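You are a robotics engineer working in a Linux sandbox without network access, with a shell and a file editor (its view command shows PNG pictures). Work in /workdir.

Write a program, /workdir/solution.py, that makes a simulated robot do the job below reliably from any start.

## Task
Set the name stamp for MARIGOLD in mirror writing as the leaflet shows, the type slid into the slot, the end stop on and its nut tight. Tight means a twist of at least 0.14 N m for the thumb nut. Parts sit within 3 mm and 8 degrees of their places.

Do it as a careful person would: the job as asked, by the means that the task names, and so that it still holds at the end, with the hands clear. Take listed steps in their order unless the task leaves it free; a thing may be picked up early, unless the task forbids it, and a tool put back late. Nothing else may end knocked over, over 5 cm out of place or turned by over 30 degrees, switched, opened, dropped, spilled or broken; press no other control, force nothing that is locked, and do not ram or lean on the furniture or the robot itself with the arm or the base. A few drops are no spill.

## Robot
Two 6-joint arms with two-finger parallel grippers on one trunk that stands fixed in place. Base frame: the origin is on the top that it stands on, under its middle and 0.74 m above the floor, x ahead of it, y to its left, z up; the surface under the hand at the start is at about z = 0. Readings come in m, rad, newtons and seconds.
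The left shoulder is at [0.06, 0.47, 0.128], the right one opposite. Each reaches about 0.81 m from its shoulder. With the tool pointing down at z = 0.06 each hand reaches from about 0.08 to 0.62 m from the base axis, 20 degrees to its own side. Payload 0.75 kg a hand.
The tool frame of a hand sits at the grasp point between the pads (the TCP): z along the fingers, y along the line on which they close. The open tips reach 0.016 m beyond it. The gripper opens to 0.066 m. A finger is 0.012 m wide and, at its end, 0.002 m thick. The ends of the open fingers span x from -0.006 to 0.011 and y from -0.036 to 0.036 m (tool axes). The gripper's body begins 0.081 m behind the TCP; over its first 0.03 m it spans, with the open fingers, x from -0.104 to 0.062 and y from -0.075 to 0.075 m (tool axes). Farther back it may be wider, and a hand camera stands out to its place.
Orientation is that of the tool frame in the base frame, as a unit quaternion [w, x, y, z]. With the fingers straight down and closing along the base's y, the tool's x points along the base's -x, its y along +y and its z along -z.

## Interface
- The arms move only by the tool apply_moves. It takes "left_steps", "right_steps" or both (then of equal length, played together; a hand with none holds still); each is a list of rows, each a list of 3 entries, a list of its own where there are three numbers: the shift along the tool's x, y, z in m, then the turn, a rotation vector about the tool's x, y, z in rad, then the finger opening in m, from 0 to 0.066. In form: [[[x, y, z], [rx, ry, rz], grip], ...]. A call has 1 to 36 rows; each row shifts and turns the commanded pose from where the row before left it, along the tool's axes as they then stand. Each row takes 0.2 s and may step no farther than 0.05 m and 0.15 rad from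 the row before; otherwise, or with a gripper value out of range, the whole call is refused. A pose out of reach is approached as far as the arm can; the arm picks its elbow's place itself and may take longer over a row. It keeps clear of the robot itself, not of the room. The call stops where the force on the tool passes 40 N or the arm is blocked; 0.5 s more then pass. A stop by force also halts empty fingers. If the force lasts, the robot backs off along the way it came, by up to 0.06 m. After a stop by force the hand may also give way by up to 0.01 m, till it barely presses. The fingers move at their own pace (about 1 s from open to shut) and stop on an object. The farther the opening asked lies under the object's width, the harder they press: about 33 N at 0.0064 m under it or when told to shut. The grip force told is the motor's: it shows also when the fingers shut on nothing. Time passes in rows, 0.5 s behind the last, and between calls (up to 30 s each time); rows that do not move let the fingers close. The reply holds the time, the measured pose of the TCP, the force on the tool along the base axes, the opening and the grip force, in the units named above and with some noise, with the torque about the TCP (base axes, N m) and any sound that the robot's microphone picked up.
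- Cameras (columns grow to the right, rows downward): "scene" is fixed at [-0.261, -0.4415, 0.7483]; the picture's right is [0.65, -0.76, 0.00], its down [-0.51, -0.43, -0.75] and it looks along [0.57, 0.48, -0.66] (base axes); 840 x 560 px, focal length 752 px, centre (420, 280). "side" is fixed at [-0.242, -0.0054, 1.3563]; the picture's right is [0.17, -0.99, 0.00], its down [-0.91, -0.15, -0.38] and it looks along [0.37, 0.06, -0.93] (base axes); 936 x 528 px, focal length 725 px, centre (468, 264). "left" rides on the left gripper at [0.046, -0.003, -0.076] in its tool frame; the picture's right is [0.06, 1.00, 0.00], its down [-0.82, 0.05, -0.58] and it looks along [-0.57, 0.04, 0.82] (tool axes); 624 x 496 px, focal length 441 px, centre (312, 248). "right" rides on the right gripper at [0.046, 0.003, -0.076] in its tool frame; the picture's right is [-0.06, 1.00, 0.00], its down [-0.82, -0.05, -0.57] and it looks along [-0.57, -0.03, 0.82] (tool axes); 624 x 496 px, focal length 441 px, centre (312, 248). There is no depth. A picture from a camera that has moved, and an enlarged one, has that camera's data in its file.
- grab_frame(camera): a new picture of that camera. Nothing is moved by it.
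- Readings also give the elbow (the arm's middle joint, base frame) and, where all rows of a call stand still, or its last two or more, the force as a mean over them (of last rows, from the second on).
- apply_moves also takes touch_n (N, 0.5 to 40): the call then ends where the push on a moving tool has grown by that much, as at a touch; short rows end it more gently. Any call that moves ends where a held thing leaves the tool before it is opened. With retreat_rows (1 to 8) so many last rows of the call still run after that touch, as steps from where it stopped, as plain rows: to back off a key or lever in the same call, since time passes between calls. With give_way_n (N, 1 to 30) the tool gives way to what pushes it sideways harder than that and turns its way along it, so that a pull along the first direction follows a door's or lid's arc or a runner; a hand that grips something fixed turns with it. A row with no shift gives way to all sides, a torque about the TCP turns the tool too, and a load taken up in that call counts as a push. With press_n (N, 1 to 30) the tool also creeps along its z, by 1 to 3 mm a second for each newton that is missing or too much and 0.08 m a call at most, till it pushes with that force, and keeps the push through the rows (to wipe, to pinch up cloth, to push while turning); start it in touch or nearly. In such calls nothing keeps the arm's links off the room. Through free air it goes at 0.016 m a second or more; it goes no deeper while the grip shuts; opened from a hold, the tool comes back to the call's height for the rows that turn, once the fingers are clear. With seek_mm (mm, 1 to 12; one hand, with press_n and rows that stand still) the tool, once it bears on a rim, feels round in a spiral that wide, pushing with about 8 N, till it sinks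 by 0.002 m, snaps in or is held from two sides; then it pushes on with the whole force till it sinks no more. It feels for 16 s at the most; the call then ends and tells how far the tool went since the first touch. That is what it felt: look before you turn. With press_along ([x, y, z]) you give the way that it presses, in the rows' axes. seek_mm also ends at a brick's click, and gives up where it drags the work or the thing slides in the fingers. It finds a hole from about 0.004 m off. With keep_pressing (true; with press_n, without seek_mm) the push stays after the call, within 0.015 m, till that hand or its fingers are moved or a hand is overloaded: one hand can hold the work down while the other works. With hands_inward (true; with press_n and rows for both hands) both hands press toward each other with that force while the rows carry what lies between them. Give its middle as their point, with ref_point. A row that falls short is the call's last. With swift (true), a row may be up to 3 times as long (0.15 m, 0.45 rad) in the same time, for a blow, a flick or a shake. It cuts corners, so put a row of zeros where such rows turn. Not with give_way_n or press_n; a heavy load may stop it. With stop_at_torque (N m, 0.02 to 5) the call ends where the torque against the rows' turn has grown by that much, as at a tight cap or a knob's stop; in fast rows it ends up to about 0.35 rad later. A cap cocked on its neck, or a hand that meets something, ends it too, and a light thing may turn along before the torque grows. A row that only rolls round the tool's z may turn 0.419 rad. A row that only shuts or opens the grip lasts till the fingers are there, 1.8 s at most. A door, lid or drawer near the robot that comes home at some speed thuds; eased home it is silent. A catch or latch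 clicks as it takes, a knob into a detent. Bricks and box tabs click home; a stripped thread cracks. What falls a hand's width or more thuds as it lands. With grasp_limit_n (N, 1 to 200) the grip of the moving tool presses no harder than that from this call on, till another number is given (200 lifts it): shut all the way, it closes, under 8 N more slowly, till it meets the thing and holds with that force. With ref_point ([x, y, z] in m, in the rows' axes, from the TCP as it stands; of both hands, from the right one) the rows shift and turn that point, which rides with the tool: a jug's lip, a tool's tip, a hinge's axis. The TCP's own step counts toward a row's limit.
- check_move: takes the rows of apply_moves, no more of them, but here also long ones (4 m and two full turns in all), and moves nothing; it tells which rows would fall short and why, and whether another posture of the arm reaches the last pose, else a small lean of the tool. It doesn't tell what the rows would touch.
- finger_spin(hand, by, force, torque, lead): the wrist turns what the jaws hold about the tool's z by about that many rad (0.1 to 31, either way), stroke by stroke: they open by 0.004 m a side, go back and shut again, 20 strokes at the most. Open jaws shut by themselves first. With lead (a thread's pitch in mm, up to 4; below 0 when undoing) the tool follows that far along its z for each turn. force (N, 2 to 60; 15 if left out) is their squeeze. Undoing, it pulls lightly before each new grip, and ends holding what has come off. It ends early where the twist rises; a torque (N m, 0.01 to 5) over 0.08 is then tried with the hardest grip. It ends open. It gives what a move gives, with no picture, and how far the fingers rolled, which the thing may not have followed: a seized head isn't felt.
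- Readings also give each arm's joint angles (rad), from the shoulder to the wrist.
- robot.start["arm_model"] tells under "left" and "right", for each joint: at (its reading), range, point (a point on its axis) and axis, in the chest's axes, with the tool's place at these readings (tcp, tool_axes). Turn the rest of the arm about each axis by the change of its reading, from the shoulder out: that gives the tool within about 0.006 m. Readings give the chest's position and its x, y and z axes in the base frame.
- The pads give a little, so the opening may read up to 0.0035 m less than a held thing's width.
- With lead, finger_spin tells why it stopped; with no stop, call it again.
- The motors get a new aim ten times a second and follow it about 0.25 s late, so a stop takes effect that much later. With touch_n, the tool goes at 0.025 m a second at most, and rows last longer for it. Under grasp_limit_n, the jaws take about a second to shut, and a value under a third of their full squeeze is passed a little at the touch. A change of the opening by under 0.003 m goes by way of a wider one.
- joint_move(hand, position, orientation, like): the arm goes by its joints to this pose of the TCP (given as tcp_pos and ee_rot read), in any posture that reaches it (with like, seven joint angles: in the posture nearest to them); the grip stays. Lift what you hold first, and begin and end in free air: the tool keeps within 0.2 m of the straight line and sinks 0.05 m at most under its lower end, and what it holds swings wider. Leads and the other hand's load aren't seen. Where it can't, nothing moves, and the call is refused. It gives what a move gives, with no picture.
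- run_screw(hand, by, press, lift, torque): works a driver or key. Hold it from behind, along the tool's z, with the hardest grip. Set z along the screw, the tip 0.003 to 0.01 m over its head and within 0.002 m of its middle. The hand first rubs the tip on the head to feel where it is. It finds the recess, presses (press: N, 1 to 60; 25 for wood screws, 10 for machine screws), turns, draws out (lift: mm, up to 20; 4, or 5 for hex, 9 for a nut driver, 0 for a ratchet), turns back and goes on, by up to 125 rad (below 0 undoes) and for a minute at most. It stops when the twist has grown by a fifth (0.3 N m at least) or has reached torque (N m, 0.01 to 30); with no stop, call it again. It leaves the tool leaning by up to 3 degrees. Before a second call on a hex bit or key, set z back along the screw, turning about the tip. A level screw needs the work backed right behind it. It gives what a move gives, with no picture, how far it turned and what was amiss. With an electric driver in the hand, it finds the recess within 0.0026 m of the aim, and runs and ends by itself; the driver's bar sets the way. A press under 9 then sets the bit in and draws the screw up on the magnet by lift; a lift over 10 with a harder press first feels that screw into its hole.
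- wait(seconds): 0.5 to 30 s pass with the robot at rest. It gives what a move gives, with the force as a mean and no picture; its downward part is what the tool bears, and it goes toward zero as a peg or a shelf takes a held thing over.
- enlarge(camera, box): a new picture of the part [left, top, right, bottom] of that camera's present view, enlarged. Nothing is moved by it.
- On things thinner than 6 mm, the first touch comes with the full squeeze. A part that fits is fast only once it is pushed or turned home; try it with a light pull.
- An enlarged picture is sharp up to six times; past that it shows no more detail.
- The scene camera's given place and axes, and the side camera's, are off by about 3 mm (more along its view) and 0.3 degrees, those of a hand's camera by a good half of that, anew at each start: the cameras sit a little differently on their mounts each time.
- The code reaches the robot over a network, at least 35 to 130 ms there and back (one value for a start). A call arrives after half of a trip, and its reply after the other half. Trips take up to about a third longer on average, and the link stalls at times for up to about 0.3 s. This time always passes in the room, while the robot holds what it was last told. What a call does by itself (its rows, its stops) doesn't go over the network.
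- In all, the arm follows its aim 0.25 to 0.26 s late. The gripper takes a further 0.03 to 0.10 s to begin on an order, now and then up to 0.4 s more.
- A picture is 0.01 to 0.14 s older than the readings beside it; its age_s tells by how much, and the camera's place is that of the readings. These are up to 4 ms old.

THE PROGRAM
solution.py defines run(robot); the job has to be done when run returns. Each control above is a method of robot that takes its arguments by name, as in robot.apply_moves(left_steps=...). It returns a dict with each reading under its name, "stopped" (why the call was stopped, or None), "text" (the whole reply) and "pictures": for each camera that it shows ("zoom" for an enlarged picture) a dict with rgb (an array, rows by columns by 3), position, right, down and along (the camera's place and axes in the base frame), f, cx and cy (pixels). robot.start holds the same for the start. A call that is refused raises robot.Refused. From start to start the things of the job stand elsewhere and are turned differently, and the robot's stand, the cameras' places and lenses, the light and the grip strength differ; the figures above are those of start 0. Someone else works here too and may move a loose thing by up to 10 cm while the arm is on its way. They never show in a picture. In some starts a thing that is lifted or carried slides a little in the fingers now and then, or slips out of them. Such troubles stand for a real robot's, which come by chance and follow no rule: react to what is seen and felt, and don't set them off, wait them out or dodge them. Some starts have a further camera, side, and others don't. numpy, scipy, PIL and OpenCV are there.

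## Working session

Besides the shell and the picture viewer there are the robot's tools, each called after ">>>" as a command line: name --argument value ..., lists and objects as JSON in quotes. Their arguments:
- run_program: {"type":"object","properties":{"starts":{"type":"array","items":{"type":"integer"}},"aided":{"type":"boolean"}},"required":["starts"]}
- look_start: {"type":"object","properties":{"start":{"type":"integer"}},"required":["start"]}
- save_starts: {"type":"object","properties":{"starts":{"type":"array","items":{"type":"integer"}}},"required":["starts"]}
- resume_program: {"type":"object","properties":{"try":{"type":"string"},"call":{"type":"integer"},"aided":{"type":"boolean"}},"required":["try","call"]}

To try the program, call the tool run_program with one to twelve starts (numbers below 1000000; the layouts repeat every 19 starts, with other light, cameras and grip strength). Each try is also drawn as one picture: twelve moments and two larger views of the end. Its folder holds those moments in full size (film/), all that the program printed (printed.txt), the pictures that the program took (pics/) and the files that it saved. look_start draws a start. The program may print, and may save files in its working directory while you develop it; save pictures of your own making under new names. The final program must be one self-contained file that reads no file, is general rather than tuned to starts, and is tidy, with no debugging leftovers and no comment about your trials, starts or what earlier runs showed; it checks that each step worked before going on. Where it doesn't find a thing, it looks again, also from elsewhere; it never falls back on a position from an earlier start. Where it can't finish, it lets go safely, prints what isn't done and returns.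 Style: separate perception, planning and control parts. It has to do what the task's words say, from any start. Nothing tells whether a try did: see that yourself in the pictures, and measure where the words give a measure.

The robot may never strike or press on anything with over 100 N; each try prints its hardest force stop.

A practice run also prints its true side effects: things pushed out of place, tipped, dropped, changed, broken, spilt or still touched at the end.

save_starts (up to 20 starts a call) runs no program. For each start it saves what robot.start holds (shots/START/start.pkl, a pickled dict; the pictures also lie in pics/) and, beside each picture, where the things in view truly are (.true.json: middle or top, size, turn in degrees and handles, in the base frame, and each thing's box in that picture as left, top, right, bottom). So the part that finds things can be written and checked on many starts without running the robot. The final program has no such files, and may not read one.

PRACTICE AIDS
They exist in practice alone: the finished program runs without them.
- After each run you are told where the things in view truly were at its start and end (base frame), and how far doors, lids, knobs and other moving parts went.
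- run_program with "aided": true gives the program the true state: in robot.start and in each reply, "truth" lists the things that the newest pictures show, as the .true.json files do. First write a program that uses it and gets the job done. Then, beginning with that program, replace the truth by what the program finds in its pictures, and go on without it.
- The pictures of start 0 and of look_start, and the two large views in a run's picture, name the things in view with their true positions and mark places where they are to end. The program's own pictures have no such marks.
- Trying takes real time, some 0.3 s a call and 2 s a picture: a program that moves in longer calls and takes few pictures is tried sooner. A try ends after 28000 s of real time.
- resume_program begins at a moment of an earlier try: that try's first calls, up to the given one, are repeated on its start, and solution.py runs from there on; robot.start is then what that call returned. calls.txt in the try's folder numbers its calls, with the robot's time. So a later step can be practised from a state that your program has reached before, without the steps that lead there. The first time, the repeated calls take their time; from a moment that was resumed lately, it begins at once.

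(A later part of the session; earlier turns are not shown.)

```bash
cd /workdir && sed -n 1,260p src/f_job.py
```

```text
# ======================================================================================
# The job
# ======================================================================================

class Unfinished(Exception):
    """A step could not be done."""


class Workshop:
    """Both arms at the table: getting about, looking, and taking and setting down loose things."""

    def __init__(self, robot):
        self.link, self.scene = Link(robot), Scene()
        linkages = {side: Linkage(side) for side in SIDES}
        mounts = {side: inverse(linkages[side].tool(self.link.angles(side))) @ Picture.stated_camera(robot.start["pictures"][side])
                  for side in SIDES}
        self.fixed_cameras = [name for name in robot.start["pictures"] if name not in SIDES]
        self.calibration = Calibration(linkages, mounts, upright(330, 0, -90 * DEG))
        self.scene.holder = Thing(HOLDER, self.calibration.holder)
        self.planner = Planner(self.scene, self.calibration)
        self.arms = {side: Arm(self.link, side, self.calibration) for side in SIDES}
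        self.working, self.lost, self.failed_picks = None, None, []

    # ---- getting about

    def rest_posture(self, side):
        linkage = self.calibration.linkages[side]
        return linkage.solve(pose((320, 0.8 * linkage.shoulder[1], 230)) @ pointing(0, 0))

    def travel(self, arm, angles, grip=None):
        """Take an arm to a posture round everything, the other arm having made way."""
        if self.working not in (None, arm):
            self.park(self.working)
        self.working = arm
        opening = max(arm.opening, grip or 0)
        arm.follow(self.planner.route(arm.side, arm.angles, angles, opening, arm.load), 110 if arm.load else 170, grip, free=True)

    def move(self, arm, tool, grip=None):
        self.travel(arm, self.calibration.readings(arm.side, tool), grip)

    def park(self, arm):
        self.travel(arm, self.rest_posture(arm.side))
        self.working = None

    # ---- looking

    def note_holder(self, arm, picture, reach):
        """Find the holder in a hand's picture and improve the calibration with it."""
        wide = reach > 20
        guesses = [raised(guess, height) for guess in turned(self.calibration.holder, np.arange(-10, 11, 2.5) * DEG if wide else (0,))
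                   for height in ((-20, -10, 0, 10, 20) if wide else (0,))]
        fit = locate(picture, HOLDER, guesses, reach, belief([reach] * 3, [reach / 4.4] * 3), self.scene.set, 1.3 if wide else 0.8)
        if fit.score < 0.7 or fit.seen < 0.08:
            return False
        self.calibration.add(arm.side, arm.angles, picture.camera, fit)
        self.scene.move_holder(self.calibration.holder)
        picture.camera = arm.tool @ self.calibration.mount(arm.side)
        return True

    def look_at(self, arm, target, reach, **manner):
        angles = self.planner.view(arm.side, arm.angles, target, reach, **manner)
        if angles is None:
            return None
        self.travel(arm, angles, 66)
        return arm.look()

    def calibrate(self, arm):
        """Learn an arm's errors from views of the holder, first from afar and then from close by."""
        outward = -90 * DEG if arm.side == "left" else 90 * DEG
        views = ((0, 240, 0, 0), (60, 190, 100, 0), (-70, 150, 180, 15), (75, 140, 180, 10), (0, 280, 90, 25),
                 (-70, 150, 0, -15), (75, 140, 0, -10), (0, 200, -70, 0))
        good = 0
        for along, reach, yaw, tilt in views:
            target = transform(self.calibration.holder, (along, 0, SLOT_FLOOR))
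            picture = self.look_at(arm, target, reach if good else 240, yaw=outward - np.sign(outward) * yaw * DEG, tilt=tilt * DEG)
            if picture and self.note_holder(arm, picture, 50 if good < 1 else 25 if good < 3 else 12):
                good += 1
                if good > 3:
                    self.scene.note_floor(picture)
                    self.scene.note_things(picture)
        if good < 4:
            raise Unfinished("the holder was not found")

    def inspect(self, arm, target, reach=290, tilt=20 * DEG, row=-0.2, yaw=None):
        picture = self.look_at(arm, target, reach, tilt=tilt, row=row, yaw=yaw)
        if picture:
            self.note_holder(arm, picture, 6)
            self.scene.note_floor(picture)
            self.scene.note_things(picture)
        return picture

    def survey(self, arm, least, yaw=None):
        """Look over what isn't known of an arm's half of the mat."""
        while (spot := self.scene.least_seen(np.sign(arm.linkage.shoulder[1]), least)) is not None:
            self.scene.mark(spot, 20 if self.inspect(arm, spot + (0, 0, 10), yaw=yaw) else 50, True)

    def prepare(self):
        for arm in self.arms.values():
            arm.swing(self.rest_posture(arm.side))
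        pictures = [Picture(self.link.frame(name)) for name in self.fixed_cameras]
        for picture in pictures:
            self.scene.note_floor(picture)
        self.calibration.start_from(find_holder(pictures)[0])
        self.scene.move_holder(self.calibration.holder)
        for arm in self.arms.values():
            self.calibrate(arm)
            self.survey(arm, 0.08)

    def look_round(self, spot):
        """Close, slanting pictures of a spot from three sides."""
        arm = self.arms["left" if spot[1] > 0 else "right"]
        pictures = [self.inspect(arm, spot, 185, -10 * DEG, -0.3, yaw * DEG) for yaw in (0, 120, 240)]
        return [picture for picture in pictures if picture]

    def look_for(self, shape, spot, radius, yaw=None):
        """Look anew round a spot for a thing that has gone from its place; it may have fallen over, or onto the holder."""
        known = [thing.middle for thing in self.scene.all_of(shape)]
        self.scene.mark(spot, radius, False)
        for arm in sorted(self.arms.values(), key=lambda arm: arm is not self.working):
            self.survey(arm, 0.02, yaw)
        new = [thing for thing in self.scene.all_of(shape) if all(distance(thing.middle, middle) > 12 for middle in known)]
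        looks = []
        for place, reach in [(thing.middle, 22) for thing in new] + self.scene.suspects(spot, radius):
            looks.append((self.look_round(place), shape, place, reach))
            if self.scene.note_fallen(*looks[-1], leaning=False) and len(looks) >= len(new) and not self.scene.lacks(shape):
                return
        for look in looks[:5]:
            if self.scene.lacks(shape):
                self.scene.note_fallen(*look, leaning=True)

    def find(self, shape):
        """The loose things of a shape. What was lost is looked for first, and what is still missing then all over."""
        if self.lost:
            self.look_for(self.lost.shape, self.lost.middle, 130)
            self.lost = None
        for yaw in (None, 180 * DEG):
            if self.scene.lacks(shape):
                self.look_for(shape, self.scene.holder.middle, 700, yaw)
        if not self.scene.all_of(shape):
            raise Unfinished(f"the {shape.name} was not found")
        return self.scene.all_of(shape)

    def lose(self, thing):
        self.scene.loose.remove(thing)
        self.lost = thing

    def holder_in(self, picture, others=()):
        """The holder's pose as a close picture shows it; this takes up what the calibration misses there."""
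        expected = self.scene.holder.pose
        fit = locate(picture, HOLDER, [expected], 3, belief([1.5] * 3, [0.4] * 3), self.scene.set + list(others), 0.5)
        return fit.pose if fit.score > 0.7 and distance(fit.pose[:3, 3], expected[:3, 3]) < 4.5 else expected

    def note_load(self, arm, picture, others=(), lifted=True):
        """Measure how the held thing sits in the hand."""
        fit = find_held(picture, arm.load.shape, arm.tool, arm.load.seat, lifted, others)
        if fit.score < 0.55:
            raise Mishap(f"the {arm.load.shape.name} is not seen in the hand")
        arm.load = arm.load._replace(seat=inverse(arm.tool) @ fit.pose)
        return Thing(fit.shape, fit.pose, 1)

    # ---- taking and setting down

    def take(self, pick):
        """Grip a loose thing and lift it; false where it isn't there as thought, or the grip fails."""
        arm, thing = self.arms[pick.side], pick.thing
        self.move(arm, backed(thing.pose @ pick.grasp.hold), pick.opening)
        prior = belief((8, 8, 1), (0.3, 0.3, 5)) if thing.standing else belief((4, 4, 1), (2, 2, 4))
        picture = arm.look()
        fit = locate(picture, thing.shape, [thing.pose], 9, prior, self.scene.fixed)
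        if fit.score < (0.72 if thing.standing else 0.55):
            self.lose(thing)
            return False
        read = read_closely(picture, fit, self.scene.fixed) if thing.standing and thing.shape in TYPE.values() else fit
        thing.shape, thing.pose = read.shape, read.pose
        if read is not fit:
            return False
        if not self.grip(arm, thing, pick.grasp):
            self.failed_picks.append(pick)
            self.lose(thing)
            return False
        self.scene.loose.remove(thing)
        self.note_load(arm, arm.look(), lifted=False)
        arm.rise(LIFT)
        return True

    def grip(self, arm, thing, grasp, others=()):
        """From above a thing, go down round it and shut the fingers; where that fails, come up again."""
        shape, place, opening = thing.shape, thing.pose, arm.grip
        prior = belief((3, 3, 1), (0.5, 0.5, 3)) if thing.standing else belief((3, 3, 1), (2, 2, 3))
        arm.glide(backed(place @ grasp.hold, 17), free=True)
        for near in (False, True):
            fit = locate(arm.look(), shape, [place], 4, prior, others, 0.5)
            if fit.score < (0.6 if thing.standing else 0.5):
                break
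            place = fit.pose
            if not near:
                room = max(1, (opening - grasp.width) / 2 - 2.5)
                arm.settle(backed(place @ grasp.hold, 17) @ pose(FINGERTIP), pose(FINGERTIP), (4, room, 4), (4, 4, 4))
                arm.glide(place @ grasp.hold, 25)
                continue
            tolerance = ((0.7, 1.5, 1.5), (1.5, 1.2, 30)) if shape is NUT else ((1.5, 2, 2), (2.5, 2.5, 3))
            arm.settle(place @ grasp.hold @ pose(FINGERTIP), pose(FINGERTIP), *tolerance, 6)
            if arm.shut_on(shape, place, grasp):
                return True
        arm.withdraw()
        return False

    def put_down(self, arm, place):
        """Set what the hand holds on the mat, as near to a pose as it sits in the hand."""
        self.move(arm, raised(place, LIFT) @ inverse(arm.load.seat))
        with suppress(Mishap):
            self.note_load(arm, arm.look())
        arm.glide(raised(place, 5) @ inverse(arm.load.seat), free=True)
        arm.glide(raised(place, -1.5) @ inverse(arm.load.seat), 15)
        self.lost = Thing(arm.load.shape, place)
        arm.let_go()
        arm.withdraw()

    def fetch(self, shape, tilts, goals, setting):
        """Take a thing so that it can be set at one of the goals; where it lies badly, it is first moved or stood up."""
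        for _ in range(12):
            things = self.find(shape)
            fallen = [thing for thing in things if not thing.standing]
            pick = None if fallen else self.planner.best_pick(things, tilts, goals, setting, self.failed_picks)
            ferry = None if pick and pick.cost < 3.5 else self.planner.best_pick(
                fallen or things, range(-175, 181, 5) if fallen else range(-45, 46, 5),
                self.planner.ferry_goals(shape, fallen or things, bool(fallen)), self.planner.lowering, self.failed_picks)
            if ferry and (not pick or ferry.cost + 3 < pick.cost):
                if self.take(ferry):
                    self.put_down(self.arms[ferry.side], ferry.goal)
                    if not fallen:
                        self.scene.loose.append(self.lost)
                        self.lost = None
            elif not pick:
                self.lose((fallen or things)[0])
            elif self.take(pick):
                return self.arms[pick.side], pick.goal
        raise Unfinished(f"the {shape.name} could not be taken")

    def recover(self):
        """After a mishap: get the hand up and empty."""
        arm = self.working
        if arm is None:
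            return
        if arm.load and not arm.holding:
            self.lost, arm.load = Thing(arm.load.shape, arm.tool @ arm.load.seat), None
        if not arm.load and arm.grip == 0:
            arm.let_go()
        arm.rise(25)
        if arm.load:
            with suppress(Mishap):
                self.note_load(arm, arm.look())
            shape, grasp = arm.load.shape, Grasp(inverse(arm.load.seat), arm.load.width, False, 0)
            as_held = shape.grounded(pose(turn=difference(arm.tool @ arm.load.seat, np.eye(4))[3:]))
            goals = self.planner.ferry_goals(shape, fallen=True) + [(pose(spot) @ as_held, 30) for spot in self.planner.free_spots(shape)]
            self.put_down(arm, min(goals, key=lambda goal: goal[1] + self.planner.lowering(arm.side, grasp, goal[0]))[0])


class Stamp(Workshop):
```

```bash
cd /workdir && sed -n 260,508p src/f_job.py
```

```text
class Stamp(Workshop):
    """The steps of the leaflet."""

    # The twist asked for is 0.14 N m; the reading also holds the wrist's own friction.
    TWIST, LEAST_TWIST = 0.24, 0.19

    def persist(self, step, *arguments):
        """Repeat a step, clearing up after each mishap, till it tells that it is done."""
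        troubled = False
        for _ in range(14):
            try:
                if troubled:
                    self.recover()
                troubled = False
                if step(*arguments):
                    self.failed_picks = []
                    return
            except Mishap:
                troubled = True
        raise Unfinished("it failed again and again")

    def lower_into(self, arm, place, hover, point, shifts, degrees, swing=9):
        """Lower the held thing to its place in the holder's frame, a point of it lined up from the hover height on."""
        gripped = arm.load.seat

        def sight(others=()):
            picture = arm.look()
            held = self.note_load(arm, picture, others)
            if abs(difference(arm.load.seat, gripped)[4]) > swing * DEG:
                raise Mishap(f"the {held.shape.name} has swung in the hand")
            return self.holder_in(picture, [held])

        self.move(arm, self.scene.holder.pose @ raised(place, hover + 20) @ inverse(arm.load.seat))
        for _ in range(4):
            holder = sight()
            arm.glide(holder @ raised(place, hover + 1) @ inverse(arm.load.seat), 30, free=True)
            for _ in range(3):
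                holder = sight()
                if not arm.settle(holder @ raised(place, hover) @ pose(point), arm.load.seat @ pose(point), shifts, degrees, 5):
                    break
            arm.glide(holder @ raised(place, -2) @ inverse(arm.load.seat), 12)
            holder = sight([Thing(HOLDER, holder)])
            error = difference(inverse(holder) @ arm.tool @ arm.load.seat, place)
            if error[2] < 2.8 and distance(error[3:5], 0) < 4 * DEG:
                return holder
            arm.rise(hover + 12)
        raise Mishap(f"the {arm.load.shape.name} doesn't go down into the holder")

    def note_last(self, arm, nearest):
        """Measure where along the slot the newest thing in the holder stands; if it doesn't stand there, it is lost."""
        picture, thing = arm.look(), self.scene.set[-1]
        holder = self.holder_in(picture)
        place = inverse(self.scene.holder.pose) @ thing.pose
        facing = about_z(np.pi * round(heading(place) / np.pi))
        starts = [holder @ in_slot(along) @ facing for along in np.arange(max(nearest, place[0, 3] - 8), max(nearest, place[0, 3]) + 9, 1.5)]
        others = [Thing(HOLDER, holder)] + self.scene.set[:-1]
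        fit = best_fit(refine(picture, thing.shape, start, start, belief((2, 1, 1), (1, 1, 2), holder), others) for start in starts)
        place = inverse(holder) @ fit.pose
        if fit.score < 0.68 or place[2, 3] > SLOT_FLOOR + 3:
            self.lost = self.scene.set.pop()
            raise Mishap(f"the {thing.shape.name} is not seen standing in the holder")
        thing.pose = self.scene.holder.pose @ place
        return holder, place

    def turns_up_set(self, shape, first, last):
        """Whether a thing that was lost from sight stands in the slot between two places; then it counts as set."""
        for thing in self.find(shape):
            place = inverse(self.scene.holder.pose) @ thing.pose
            if place[2, 2] > 0.98 and first < place[0, 3] < last and abs(place[1, 3]) < 3 and place[2, 3] < STUD_TOP + 3:
                self.scene.loose.remove(thing)
                self.scene.set.append(thing)
                return True
        return False

    def leave_in_holder(self, arm):
        self.scene.set.append(Thing(arm.load.shape, arm.tool @ arm.load.seat))
        arm.let_go()

    # ---- the type

    def slide(self, arm, holder, home):
        """Slide the held piece, which stands flat in the slot, toward its home; let go and note where it then is."""
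        self.scene.set.pop()
        now = inverse(holder) @ arm.tool @ arm.load.seat
        hold = about_z(np.pi * round(heading(now) / np.pi)) @ inverse(arm.load.seat)
        end = self.planner.slide_end(arm.side, hold, now[0, 3], home - OVERSHOOT)
        inside = max(now[0, 3] - 40, end)
        with suppress(Mishap):
            for along, speed, push in ((inside, 16, 30), (min(inside, end + 20), 24, 24), (end, 15, 24)):
                arm.glide(holder @ in_slot(along, -1) @ hold, speed, touch_n=push)
        self.leave_in_holder(arm)
        arm.withdraw()
        self.note_last(arm, home - 1)

    def enter(self, shape, home):
        """Stand a piece in the open end of the slot, grip it anew so that it stays flat, and slide it in."""
        goals = [(about_z(turn), 0) for turn in np.arange(0, 6, shape.symmetry)]
        arm, goal = self.fetch(shape, range(-35, 36, 5), goals, partial(self.planner.entering, shape=shape, home=home))
        self.lower_into(arm, in_slot(ENTRY) @ goal, 8.5, (0, 0, 0), (3, 0.8, 2.5), (1.5, 2, 1.5))
        grasp = Grasp(inverse(arm.load.seat), arm.load.width, False, 0)
        self.leave_in_holder(arm)
        holder, place = self.note_last(arm, LIPS_START)
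        if arm.shut_on(shape, holder @ upright(*place[:2, 3], heading(place), SLOT_FLOOR), grasp):
            self.slide(arm, holder, home)
        else:
            arm.withdraw()

    def set_type(self, index):
        """Work toward having one piece of the row at home; true once it is."""
        shape = ROW[index]
        home = SLOT_END + sum(piece.width for piece in ROW[:index]) + shape.width / 2
        if len(self.scene.set) == index and not self.turns_up_set(shape, SLOT_END, LIPS_START + shape.width / 2 + 2):
            self.enter(shape, home)
        thing = self.scene.set[index]
        place = inverse(self.scene.holder.pose) @ thing.pose
        if place[0, 3] < home + 1.6:
            return True
        sliding = partial(self.planner.sliding, shape=shape, start=place[0, 3], home=home)
        pick = self.planner.best_pick([thing], range(-35, 36, 5), [(about_z(heading(place)), 0)], sliding, self.failed_picks)
        if pick is None:
            raise Unfinished(f"the {shape.name} can't be reached in the slot")
        self.failed_picks.append(pick)
        arm = self.arms[pick.side]
        self.move(arm, backed(thing.pose @ pick.grasp.hold), pick.grasp.width + 16)
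        holder, _ = self.note_last(arm, home - 1)
        if self.grip(arm, thing, pick.grasp, self.scene.fixed[:-1]):
            self.slide(arm, holder, home)
        return False

    # ---- the end stop and its nut

    def put_stop(self):
        place = in_slot(STUD - STOP_HOLE)

        def setting(side, grasp, goal):
            hole_in_view = grasp.hold[0, 0] < 0
            cost = self.planner.lowering(side, grasp, self.scene.holder.pose @ goal, self.scene.fixed)
            return cost if hole_in_view and not grasp.crosswise else np.inf

        arm, _ = self.fetch(STOP, range(-20, 21, 5), [(place, 0)], setting)
        self.lower_into(arm, place, STUD_TOP - SLOT_FLOOR + 3, (STOP_HOLE, 0, 0), (0.6, 0.6, 2.2), (1.5, 1.5, 0.8))
        self.leave_in_holder(arm)
        arm.withdraw()
        self.note_last(arm, place[0, 3] - 2)
        return True

    def start_nut(self):
        """Set the nut on the stud and give it its first turn, pressing lightly."""
        strokes = {side: self.planner.stroke(side) for side in SIDES}
        arm, _ = self.fetch(NUT, [0], [(np.eye(4), 0)], lambda side, *_: 5.7 - strokes[side][1] if strokes[side][1] > 2 else np.inf)
        posture, turn = strokes[arm.side]
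        yaw = heading(inverse(self.scene.holder.pose) @ arm.linkage.tool(posture) @ arm.load.seat)
        place = upright(STUD, 0, yaw, STUD_TOP)
        holder = self.lower_into(arm, place, 4, (0, 0, 0), (0.5, 0.5, 2.2), (1.5, 1.5, 8), 3.5)
        arm.glide(holder @ raised(place, -3.5) @ inverse(arm.load.seat), 12)
        self.scene.set.append(Thing(NUT, self.scene.holder.pose @ place))
        arm.load = None
        arm.roll(turn - abs(arm.aim[5] - posture[5]), 0.3)

    def regrip_nut(self, arm, posture):
        """Get the fingers round the nut at the start of a stroke and shut them; returns how high the nut stands."""
        nut, opening = self.scene.set[-1], 2 * NUT_RADIUS + 12
        if distance(arm.tool[:3, 3], nut.middle) < 24:
            arm.set_grip(opening)
            arm.roll((posture[5] - arm.aim[5]) * arm.linkage.signs[5])
        else:
            self.move(arm, backed(self.calibration.tool(arm.side, posture), 35), opening)
        for _ in range(3):
            picture = arm.look()
            holder = self.holder_in(picture)
            height = nut.pose[2, 3]
            guesses = [holder @ pose((STUD, 0, height - step)) for step in (0, 1.5)]
            fit = locate(picture, NUT, guesses, 3, belief((0.7, 0.7, 2), (0.5, 0.5, 1)), [Thing(HOLDER, holder)], 0.4)
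            if fit.score < 0.6:
                self.lost = self.scene.set.pop()
                raise Mishap("the nut is not seen on the stud")
            nut.pose = self.scene.holder.pose @ inverse(holder) @ fit.pose
            tips = pose((0, 0, FINGERTIP[2]))
            goal = pose(fit.pose[:3, 3] + (0, 0, 5.5)) @ pointing(heading(arm.tool) + np.pi, 0)
            if distance(goal[:3, 3], (arm.tool @ tips)[:3, 3]) > 9:
                arm.glide(backed(goal, FINGERTIP[2]), 25)
                continue
            arm.settle(goal, tips, (1, 1.2, 2.6), (1.5, 1.5, 30), 6)
            break
        arm.set_grip(0)
        if abs(arm.opening - 2 * NUT_RADIUS + 1) > 2.5:
            raise Mishap("the fingers miss the nut")
        return nut.pose[2, 3]

    def twist_home(self, arm):
        """Turn on in small steps; true where the nut bears the twist asked for."""
        twists = []
        while len(twists) < 16 and (len(twists) < 2 or np.mean(twists[-2:]) < self.TWIST):
            arm.roll(0.04)
            twists.append(arm.twist)
        return np.mean(twists[-2:]) >= self.TWIST or np.mean(twists[-4:]) >= self.LEAST_TWIST

    def tighten_nut(self):
        """Run the nut down, stroke by stroke, and twist it tight."""
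        if self.scene.set[-1].shape is not NUT and not self.turns_up_set(NUT, STUD - 3, STUD + 3):
            self.start_nut()
        arm = max(self.arms.values(), key=lambda arm: self.planner.stroke(arm.side)[1] + 3 * (arm is self.working and arm.grip == 0))
        posture, turn = self.planner.stroke(arm.side)
        seated = False
        for rolled in np.arange(turn, 100, turn):
            height = self.regrip_nut(arm, posture)
            if rolled > 38 and height > STUD_TOP - 2.5:
                seat = inverse(arm.tool) @ self.scene.set.pop().pose
                arm.load = Load(NUT, 2 * NUT_RADIUS, seat)
                raise Mishap("the nut doesn't take the thread")
            if seated and self.twist_home(arm):
                arm.set_grip(arm.opening + RELEASE)
                arm.withdraw()
                if height > SLOT_FLOOR + STOP_PLATE + 3.5:
                    raise Unfinished("the nut jams above the end stop")
                return True
            try:
                seated = False
                arm.roll(turn - abs(arm.aim[5] - posture[5]), 0.3, stop_at_torque=0.12)
            except Mishap:
                seated = True
        raise Unfinished("the nut doesn't get tight")

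    def leave(self):
        """Put down whatever is still held and take both hands away."""
        for _ in range(3):
            with suppress(Mishap):
                if self.working and (self.working.load or self.working.grip == 0):
                    self.recover()
                if self.working:
                    self.park(self.working)
                return


def run(robot):
    stamp = Stamp(robot)
    steps = [("finding the parts", stamp.prepare)]
    steps += [(f"setting the {shape.name}", partial(stamp.persist, stamp.set_type, index)) for index, shape in enumerate(ROW)]
    steps += [("putting on the end stop", partial(stamp.persist, stamp.put_stop)),
              ("tightening the nut", partial(stamp.persist, stamp.tighten_nut))]
    for index, (_, step) in enumerate(steps):
        try:
            step()
        except (Unfinished, Mishap) as trouble:
            print(f"Stopped, as {trouble}. Not done: {', '.join(name for name, _ in steps[index:])}.")
            break
    else:
        print("The stamp is set for MARIGOLD, the end stop is on and its nut is tight.")
    stamp.leave()
```

```bash
cd /workdir && cat src/c_model.py src/d_planning.py
```

```text
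# ======================================================================================
# The arm model and its calibration
# ======================================================================================

SIDES = ("left", "right")
UPPER_ARM, FOREARM, HAND = (59.55, 0.0, 300.0), 300.0, 199.7
FINGERTIP = np.array([3.0, 0.0, 15.5])
POINTING_DOWN = np.diag([-1.0, 1.0, -1.0, 1.0])


class Linkage:
    """The kinematics of one arm, in the angles that its joints read."""

    def __init__(self, side):
        self.shoulder = np.array([60.0, 470.0 if side == "left" else -470.0, 128.0])
        self.signs = np.array([-1, 1, 1, -1, 1, -1]) if side == "left" else np.ones(6)

    def frames(self, angles):
        """The tool's pose, and a point on and the direction of each joint's axis."""
        a = angles * self.signs
        base = pose(self.shoulder, (0, 0, a[0]))
        elbow = base @ about_y(a[1]) @ pose(UPPER_ARM, (0, a[2], 0))
        wrist = elbow @ pose((0, 0, FOREARM), (0, 0, a[3]))
        tool = wrist @ about_y(a[4]) @ pose((0, 0, HAND), (0, 0, a[5]))
        points = np.array([frame[:3, 3] for frame in (base, base, elbow, wrist, wrist, wrist)])
        axes = np.array([base[:3, 2], base[:3, 1], base[:3, 1], elbow[:3, 2], wrist[:3, 1], tool[:3, 2]])
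        return tool, points, axes * self.signs[:, None]

    def tool(self, angles):
        return self.frames(angles)[0]

    def jacobian(self, angles, point):
        """How a point that rides with the tool shifts, and how the tool turns, with each joint."""
        _, points, axes = self.frames(angles)
        return np.vstack([np.cross(axes, point - points).T, axes.T])

    def weight(self, angles):
        """About how hard gravity twists each joint (N m)."""
        tool, points, axes = self.frames(angles)
        masses = ((8, (points[1] + points[2]) / 2, 1), (7, (points[2] + points[3]) / 2, 3), (9, points[3] + 80 * tool[:3, 2], 5))
        return sum((np.arange(6) <= last) * (axes * np.cross(centre - points, (0, 0, -newtons))).sum(1)
                   for newtons, centre, last in masses) / 1000

    def solve(self, tool):
        """The joint angles for a pose, elbow up; beyond its reach the arm is stretched toward it."""
        reach = tool[:3, 3] - HAND * tool[:3, 2] - self.shoulder
        upper, slant = np.hypot(UPPER_ARM[0], UPPER_ARM[2]), np.arctan2(UPPER_ARM[0], UPPER_ARM[2])
        bend = np.arccos(np.clip((reach @ reach - upper ** 2 - FOREARM ** 2) / (2 * upper * FOREARM), -1, 1))
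        base = np.arctan2(reach[1], reach[0])
        shoulder = (np.arctan2(np.hypot(reach[0], reach[1]), reach[2]) - slant
                    - np.arctan2(FOREARM * np.sin(bend), upper + FOREARM * np.cos(bend)))
        rest = about_y(-shoulder - bend - slant) @ about_z(-base) @ tool
        wrist = np.arctan2(rest[1, 2], rest[0, 2]), np.arccos(np.clip(rest[2, 2], -1, 1)), np.arctan2(rest[2, 1], -rest[2, 0])
        return np.array([base, shoulder, bend + slant, *wrist]) * self.signs

    def margin(self, angles):
        """How far the joints are from their stops, from a stretched arm and from a straight wrist."""
        _, shoulder, elbow, forearm, wrist, roll = angles * self.signs
        return min(1.2 - shoulder, shoulder + 0.4, elbow - 0.42, 3.0 - elbow, 2.2 - abs(forearm),
                   wrist - 0.25, 2.17 - wrist, 3.02 - abs(roll))


class Calibration:
    """What the readings miss: each joint's offset and give, and each camera's seat, fitted to views of the holder."""

    SPREAD = np.r_[0.012, 0.03, 0.03, 0.04, 0.04, 0.04, 1e-4, 0.002, 0.002, 0.015, 0.005, 1e-4, [1.5] * 3, [0.003] * 3]
    HOLDER_SPREAD = np.array([15, 15, 4 * DEG])

    def __init__(self, linkages, mounts, holder):
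        self.linkages, self.mounts, self.views = linkages, mounts, []
        self.start_from(holder)

    def start_from(self, holder):
        self.first = np.r_[np.zeros(2 * len(self.SPREAD)), holder[:2, 3], heading(holder)]
        self.values = self.first.copy()

    @property
    def holder(self):
        return upright(*self.values[-3:])

    def span(self, side):
        return np.arange(len(self.SPREAD)) + SIDES.index(side) * len(self.SPREAD)

    def bias(self, side, angles):
        values = self.values[self.span(side)]
        return values[:6] + values[6:12] * self.linkages[side].weight(angles)

    def tool(self, side, angles):
        """Where the tool truly is at these readings."""
        return self.linkages[side].tool(angles + self.bias(side, angles))

    def mount(self, side):
        return displaced(self.mounts[side], self.values[self.span(side)][12:])

    def readings(self, side, tool):
        """What the joints read when the tool truly has this pose."""
        angles = self.linkages[side].solve(tool)
        return angles - self.bias(side, angles)

    def add(self, side, angles, camera, fit):
        """Take in one more view of the holder and fit everything anew."""
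        lever = np.eye(6)
        lever[:3, 3:] = np.cross(np.eye(3), fit.pose[:3, 3] - camera[:3, 3]).T
        covariance = 3 * np.linalg.inv(fit.information + 1e-3 * np.eye(6)) + lever @ np.diag([0.2 ** 2] * 3 + [0.0012 ** 2] * 3) @ lever.T
        weight = self.linkages[side].weight(angles)
        self.views.append((side, angles, weight, inverse(camera) @ fit.pose, np.linalg.inv(covariance)))
        for iteration in range(3):
            self.improve(tolerant=iteration > 0)

    def improve(self, tolerant):
        prior = 1 / np.square(np.r_[self.SPREAD, self.SPREAD, self.HOLDER_SPREAD])
        normal, gradient = np.diag(prior), prior * (self.first - self.values)
        for side, angles, weight, seen, information in self.views:
            span, linkage = self.span(side), self.linkages[side]
            angles = angles + self.values[span[:6]] + self.values[span[6:12]] * weight
            tool = linkage.tool(angles)
            camera = tool @ self.mount(side)
            holder = camera @ seen
            joints = linkage.jacobian(angles, holder[:3, 3])
            jacobian = np.zeros((6, len(self.values)))
            jacobian[:, span[:12]] = np.hstack([joints, joints * weight])
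            jacobian[:3, span[12:15]] = jacobian[3:, span[15:]] = tool[:3, :3]
            jacobian[:3, span[15:]] = np.cross(tool[:3, :3].T, holder[:3, 3] - camera[:3, 3]).T
            jacobian[(0, 1, 5), (-3, -2, -1)] = -1
            error = difference(self.holder, holder)
            if tolerant:
                information = information / (1 + error @ information @ error / 20)
            normal += jacobian.T @ information @ jacobian
            gradient += jacobian.T @ information @ error
        self.values += np.linalg.solve(normal, gradient)


def finger_corners(opening):
    """For each finger the corners of its blade and of its root, in tool axes."""
    blade = [(x, y, 15.5) for x in (-2, 8.5) for y in (0, 2)] + [(x, y, -45) for x in (-21, 25.5) for y in (4.5, 22)]
    root = [(x, y, z) for x in (-21, 24) for y in (4.5, 22) for z in (-43, -60)]
    return [(np.array(part) + (0, opening / 2, 0)) * (1, side, 1) for side in (1, -1) for part in (blade, root)]


def hand_spheres(opening):
    """Spheres (x, y, z, radius) that fill the hand, in tool axes."""
    finger = [(0, 1, 13.5, 2.5), (6, 1, 13.5, 2.5), (-1.5, 2, 7, 3.5), (7.5, 2, 7, 3.5), (-3, 3.5, -1, 4.5), (9, 3.5, -1, 4.5),
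              (-5, 6, -12, 6), (3, 6, -12, 6), (11, 6, -12, 6), (-8, 9, -27, 8), (13, 9, -27, 8),
              (-11, 13, -46, 12), (15, 13, -46, 12), (-11, 13, -68, 13), (15, 13, -68, 13)]
    spheres = [(x, side * (y + opening / 2), z, radius) for x, y, z, radius in finger for side in (1, -1)]
    spheres += [(x, y, -102, 24) for x in (-12, 12) for y in (-54, -20, 20, 54)]
    spheres += [(51, 0, -83, 14), (-48, 0, -112, 22), (-84, 0, -115, 28), (0, 0, -140, 32), (0, 0, -172, 32), (0, 0, -200, 36)]
    return np.array(spheres, float)



# ======================================================================================
# Planning
# ======================================================================================

Grasp = namedtuple("Grasp", "hold width crosswise cost")
Pick = namedtuple("Pick", "thing side grasp opening goal cost")
Load = namedtuple("Load", "shape width seat")
APPROACH, LIFT, RELEASE = 45.0, 42.0, 11.0
ENTRY, UNDER_LIPS, OVERSHOOT = 72.0, 28.0, 6.0


def pointing(yaw, tilt):
    """The tool pointing down, its camera away from the yaw direction, then leant toward its camera by tilt."""
    return about_z(yaw) @ POINTING_DOWN @ about_y(tilt)


def in_slot(along, height=0.0):
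    return pose((along, 0, SLOT_FLOOR + height))


def backed(tool, length=APPROACH):
    return tool @ pose((0, 0, -length))


def grasps(shape, tilts):
    """Ways to hold a shape, with the tool's pose given in the shape's frame; a ledge limits the tilt on some sides."""
    tip, lengthwise, crosswise = FINGERTIP, [about_z(0), about_z(np.pi)], [about_z(np.pi / 2), about_z(-np.pi / 2)]
    top_to_bottom = [about_x(np.pi / 2), about_x(-np.pi / 2)]
    if shape is NUT:
        sides, tip = [([about_z(yaw * DEG) for yaw in range(0, 360, 20)], 2 * NUT_RADIUS, shape.middle, 180)], (0, 0, tip[2] - 2)
    elif shape is STOP:
        sides = [(lengthwise, 2 * STOP_SIDE, (-26, 0, 9.5), 180), (crosswise, STOP_BLOCK + STOP_END, (-26.5, 0, 9.5), 60),
                 (top_to_bottom, STOP_TOP, (-26, 0, STOP_TOP / 2), 180)]
    else:
        height = BLANK_TOP if shape is BLANK else LETTER_TOP - 0.5
        sides = [(lengthwise, 2 * BODY, (shift, 0, 12.5), 65) for shift in (0, 2.5, -2.5)]
        sides += [(crosswise, shape.width, (0, 0, 12.5), 180), (top_to_bottom, height, (0, 0, height / 2), 180)]
    return [Grasp(pose(point) @ turn @ pointing(0, tilt * DEG) @ pose(np.negative(tip)), width, turns is crosswise,
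                  0.2 * (0 < abs(point[0]) < 5))
            for turns, width, point, limit in sides for turn in turns for tilt in tilts if abs(tilt) <= limit]


def overhang(shape, hold):
    """How far the fingers stand out over a piece's front face (-x), below the top of its neighbour."""
    blade = transform(hold, finger_corners(0)[0][::2])
    fronts = [np.interp(LETTER_FACE, edge[:, 2], edge[:, 0]) for edge in (blade[::2], blade[1::2])]
    return -min(*fronts, *blade[:2, 0]) - shape.width / 2


class Planner:
    """Chooses grasps, views and routes that the arms reach and that touch nothing."""

    def __init__(self, scene, calibration):
        self.scene, self.calibration = scene, calibration

    def posture(self, side, tool, margin=0.0):
        """The joint readings for a tool pose, or None where the arm can't take it."""
        angles = self.calibration.readings(side, tool)
        return angles if self.calibration.linkages[side].margin(angles) >= margin else None

    def clearance(self, side, angles, opening, load=None, ignore=()):
        """The least room between the arm, with what it holds, and everything round it."""
        linkage = self.calibration.linkages[side]
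        tool, joints, _ = linkage.frames(angles + self.calibration.bias(side, angles))
        spheres = hand_spheres(opening)
        points = [transform(tool, spheres[:, :3]), np.linspace(joints[3], joints[2], 6)[1:]]
        radii = [spheres[:, 3], np.full(5, 36)]
        if load:
            points.append(transform(tool @ load.seat, load.shape.corners))
            radii.append(np.zeros(len(load.shape.corners)))
        points, radii = np.vstack(points), np.concatenate(radii)
        x, y, z = points.T
        leaflet = np.min([self.scene.backdrop_at(y + shift * (radii + 10)) for shift in (-1, 0, 1)], axis=0)
        gaps = [np.where(radii > 5, z, z + 10), leaflet + self.scene.LEAFLET_LEAN * z - x, np.hypot(x, y) - 24]
        gaps += [np.maximum(np.hypot(x - stand_x, y - stand_y) - radius, z - 1.2 * radius) for stand_x, stand_y, radius in Scene.STANDS]
        least = (np.min(gaps, axis=0) - radii).min()
        low = z - radii < 75
        if low.any():
            points, radii = points[low], radii[low]
            for thing in self.scene.fixed + self.scene.loose:
                if thing not in ignore and distance(thing.middle, tool[:3, 3]) < 200 + thing.shape.size[0] / 2:
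                    least = min(least, (thing.gap(points) - radii).min())
        return least

    def room(self, side, tools, opening, ignore=(), margin=0.04):
        """The least clearance over some tool poses; none at all where one is out of reach."""
        postures = [self.posture(side, tool, margin) for tool in tools]
        if any(angles is None for angles in postures) or np.ptp(postures, axis=0).max() > 2:
            return -np.inf
        return min(self.clearance(side, angles, opening, ignore=ignore) for angles in postures)

    def route(self, side, start, goal, opening, load=None):
        """Postures to pass on the way from one posture to another: as low a way as is clear."""
        linkage = self.calibration.linkages[side]
        needed = min(16, *(self.clearance(side, angles, opening, load) - 1 for angles in (start, goal)))
        ends = [linkage.tool(angles) for angles in (start, goal)]
        best, most = [goal], -np.inf
        for detour, height in product((False, True), (0, 20, 45, 80, 130)):
            level = min(end[2, 3] for end in ends) + height
            stops = [linkage.solve(raised(end, max(0, level - end[2, 3]))) for end in ends]
            if detour:
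                middle = linkage.solve(pose((250, 0.45 * linkage.shoulder[1], level + 30)) @ pointing(0, 0))
                stops.insert(1, np.r_[middle[:5], (start[5] + goal[5]) / 2])
            stops = [start] + [stop for stop in stops if linkage.margin(stop) > -0.05] + [goal]
            least = np.inf
            for a, b in chain(stops):
                steps = int(distance(linkage.tool(a)[:3, 3], linkage.tool(b)[:3, 3]) / 15 + np.abs(a - b).max() / 0.15) + 1
                for angles in np.linspace(a, b, steps + 1)[1:]:
                    least = min(least, self.clearance(side, angles, opening, load))
                    if least < min(most, needed):
                        break
            if least >= needed:
                return stops[1:]
            if least > most:
                best, most = stops[1:], least
        return best

    def view(self, side, now, target, reach, yaw=None, tilt=10 * DEG, row=-0.3):
        """A posture from which the hand's camera sees a target, reach away, above the fingertips in its picture."""
        sight = transform(self.calibration.mount(side), reach * np.array([0, np.sin(row), np.cos(row)]))
        options = []
        for turn, lean in product(np.arange(0, 360, 15) * DEG, np.arange(-30, 46, 7.5) * DEG):
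            angles = self.posture(side, pose(target) @ pointing(turn, lean) @ pose(-sight), 0.05)
            if angles is not None:
                away = 0.15 * np.abs(angles - now).max() if yaw is None else abs(wrapped(turn - yaw))
                options.append((away + abs(lean - tilt), angles))
        options.sort(key=lambda option: option[0])
        return next((angles for _, angles in options if self.clearance(side, angles, 66) > 22), None)

    # ---- what it costs to take a thing with a grasp, and to set it at a goal with it

    def stretch(self, side, tool):
        """The cost of working at a pose with the elbow nearly straight, where the arm is hard to steer."""
        return 5 * max(0, 1.0 - self.calibration.readings(side, tool)[2])

    def taking(self, side, thing, grasp):
        """How awkward it is to take a thing so, and the opening to come with."""
        tool = thing.pose @ grasp.hold
        if tool[2, 2] > -0.5 or transform(tool, np.vstack(finger_corners(grasp.width + 11)))[:, 2].min() < 2.5:
            return np.inf, None
        way = [tool, backed(tool, APPROACH / 2), backed(tool), raised(tool, LIFT)]
        ignore = self.scene.fixed if thing in self.scene.set else [thing]
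        for spare, needed, cost in ((24, 8, 0), (17, 5.5, 0.9), (11, 3.5, 1.6), (8, 0.5, 4), (6, -3, 12)):
            room = self.room(side, way, grasp.width + spare, ignore)
            if room > needed:
                cost += max(0, 12 - room) / 6 + (np.arccos(-tool[2, 2]) / (25 * DEG)) ** 2 + 0.5 * self.stretch(side, tool)
                return cost, grasp.width + spare
            if room < -12:
                break
        return np.inf, None

    def slide_end(self, side, hold, start, end):
        """How far toward the end the arm can slide a piece that it holds so."""
        reached = start
        for along in np.linspace(start, end, 8):
            tool = self.scene.holder.pose @ in_slot(along) @ hold
            if self.room(side, [tool, backed(tool)], 2 * BODY + RELEASE, self.scene.fixed) < 5:
                break
            reached = along
        return reached

    def sliding(self, side, grasp, goal, shape, start, home):
        hold = goal @ grasp.hold
        reached = start if grasp.crosswise else self.slide_end(side, hold, start, home - OVERSHOOT)
        if reached > home - 1:
            return 2.0 if reached < min(start - 20, UNDER_LIPS) else np.inf
        return 0.4 * max(0, overhang(shape, hold)) if self.scene.set else 0.0

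    def lowering(self, side, grasp, place, ignore=()):
        tool = place @ grasp.hold
        if tool[2, 2] > -0.5:
            return np.inf
        room = self.room(side, [tool, backed(tool), raised(tool, LIFT)], grasp.width + RELEASE, ignore)
        if room < 3:
            return np.inf
        return max(0, 12 - room) / 6 + 0.3 * (np.arccos(-tool[2, 2]) / (25 * DEG)) ** 2 + self.stretch(side, tool)

    def entering(self, side, grasp, goal, shape, home):
        cost = self.lowering(side, grasp, self.scene.holder.pose @ in_slot(ENTRY) @ goal, self.scene.fixed)
        return cost + self.sliding(side, grasp, goal, shape, ENTRY, home) if np.isfinite(cost) else cost

    def free_spots(self, shape, ignore=()):
        """Places on the mat between the arms that have room round them, the best first."""
        spots = plane_grid((110, -200), (300, 201), 20, 0).reshape(-1, 3)
        room = np.min([thing.gap(spots) for thing in self.scene.fixed + self.scene.loose if thing not in ignore], axis=0)
        merit = np.minimum(room - shape.size[0] / 2, 45) - 0.1 * distance(spots, (190, 0, 0))
        chosen = []
        for spot in spots[np.argsort(-merit)]:
            if len(chosen) < 4 and all(distance(spot, other) > 60 for other in chosen):
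                chosen.append(spot)
        return chosen

    def ferry_goals(self, shape, ignore=(), fallen=False):
        """Poses on the mat with their costs; what has fallen over may be let go leaning, or on its side for a start."""
        turns = [(np.eye(4), 0.0)]
        if fallen:
            leans = [(np.eye(4), 0.0)] + [(lean(sign * 12 * DEG), 1.5) for lean in (about_x, about_y) for sign in (1, -1)]
            turns = [(rest @ lean, 12 * round(1 - rest[2, 2]) + cost) for rest in shape.rests for lean, cost in leans]
        places = [(shape.grounded(turn), cost) for turn, cost in turns]
        yaw = heading(self.scene.holder.pose)
        goals = [(upright(*spot[:2], yaw + turn) @ place, cost + 0.3 * rank) for rank, spot in enumerate(self.free_spots(shape, ignore))
                 for turn in np.arange(-150, 181, 30) * DEG for place, cost in places]
        return [(place, cost + self.misfit(shape, place)) for place, cost in goals]

    def misfit(self, shape, place):
        """How badly a thing on the mat is turned: standing, it should face along the slot; lying, point at a shoulder."""
        if abs(place[2, 2]) > 0.7:
            return 0.5 * abs(wrapped(heading(place) - heading(self.scene.holder.pose), max(shape.symmetry, np.pi)))
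        ways = [linkage.shoulder - place[:3, 3] for linkage in self.calibration.linkages.values()]
        return 4 * min(abs(wrapped(np.arctan2(way[1], way[0]) - np.arctan2(place[1, 2], place[0, 2]))) for way in ways)

    def stroke(self, side):
        """The posture for turning the nut, at the start of the longest clear roll of the wrist, and that roll."""
        tool = self.scene.holder.pose @ in_slot(STUD, STOP_PLATE) @ grasps(NUT, [0])[0].hold
        angles, sign = self.calibration.readings(side, tool), self.calibration.linkages[side].signs[5]
        rolls = np.linspace(-2.85, 2.85, 39)
        postures = np.c_[np.tile(angles[:5], (len(rolls), 1)), sign * rolls]
        clear = [self.calibration.linkages[side].margin(posture) > 0.1
                 and self.clearance(side, posture, 30, ignore=self.scene.fixed) > 8 for posture in postures]
        labels, count = ndimage.label(clear)
        if not count:
            return None, 0.0
        longest = np.nonzero(labels == 1 + np.bincount(labels)[1:].argmax())[0]
        return postures[longest[0]], np.ptp(rolls[longest])

    def best_pick(self, things, tilts, goals, setting, avoid=()):
        """The cheapest way to take one of the things and to set it at one of the goals (pose, cost), or None."""
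        options = []
        for thing, side in product(things, SIDES):
            for grasp in grasps(thing.shape, tilts):
                cost, opening = self.taking(side, thing, grasp)
                cost += grasp.cost + 2 * sum(side == other.side and np.allclose(grasp.hold, other.grasp.hold, atol=0.2) for other in avoid)
                options += [Pick(thing, side, grasp, opening, goal, cost + extra) for goal, extra in goals if opening]
        best = None
        for pick in sorted(options, key=lambda option: option.cost):
            if best and pick.cost >= best.cost:
                break
            cost = pick.cost + setting(pick.side, pick.grasp, pick.goal)
            if cost < (best.cost if best else np.inf):
                best = pick._replace(cost=cost)
        return best
```

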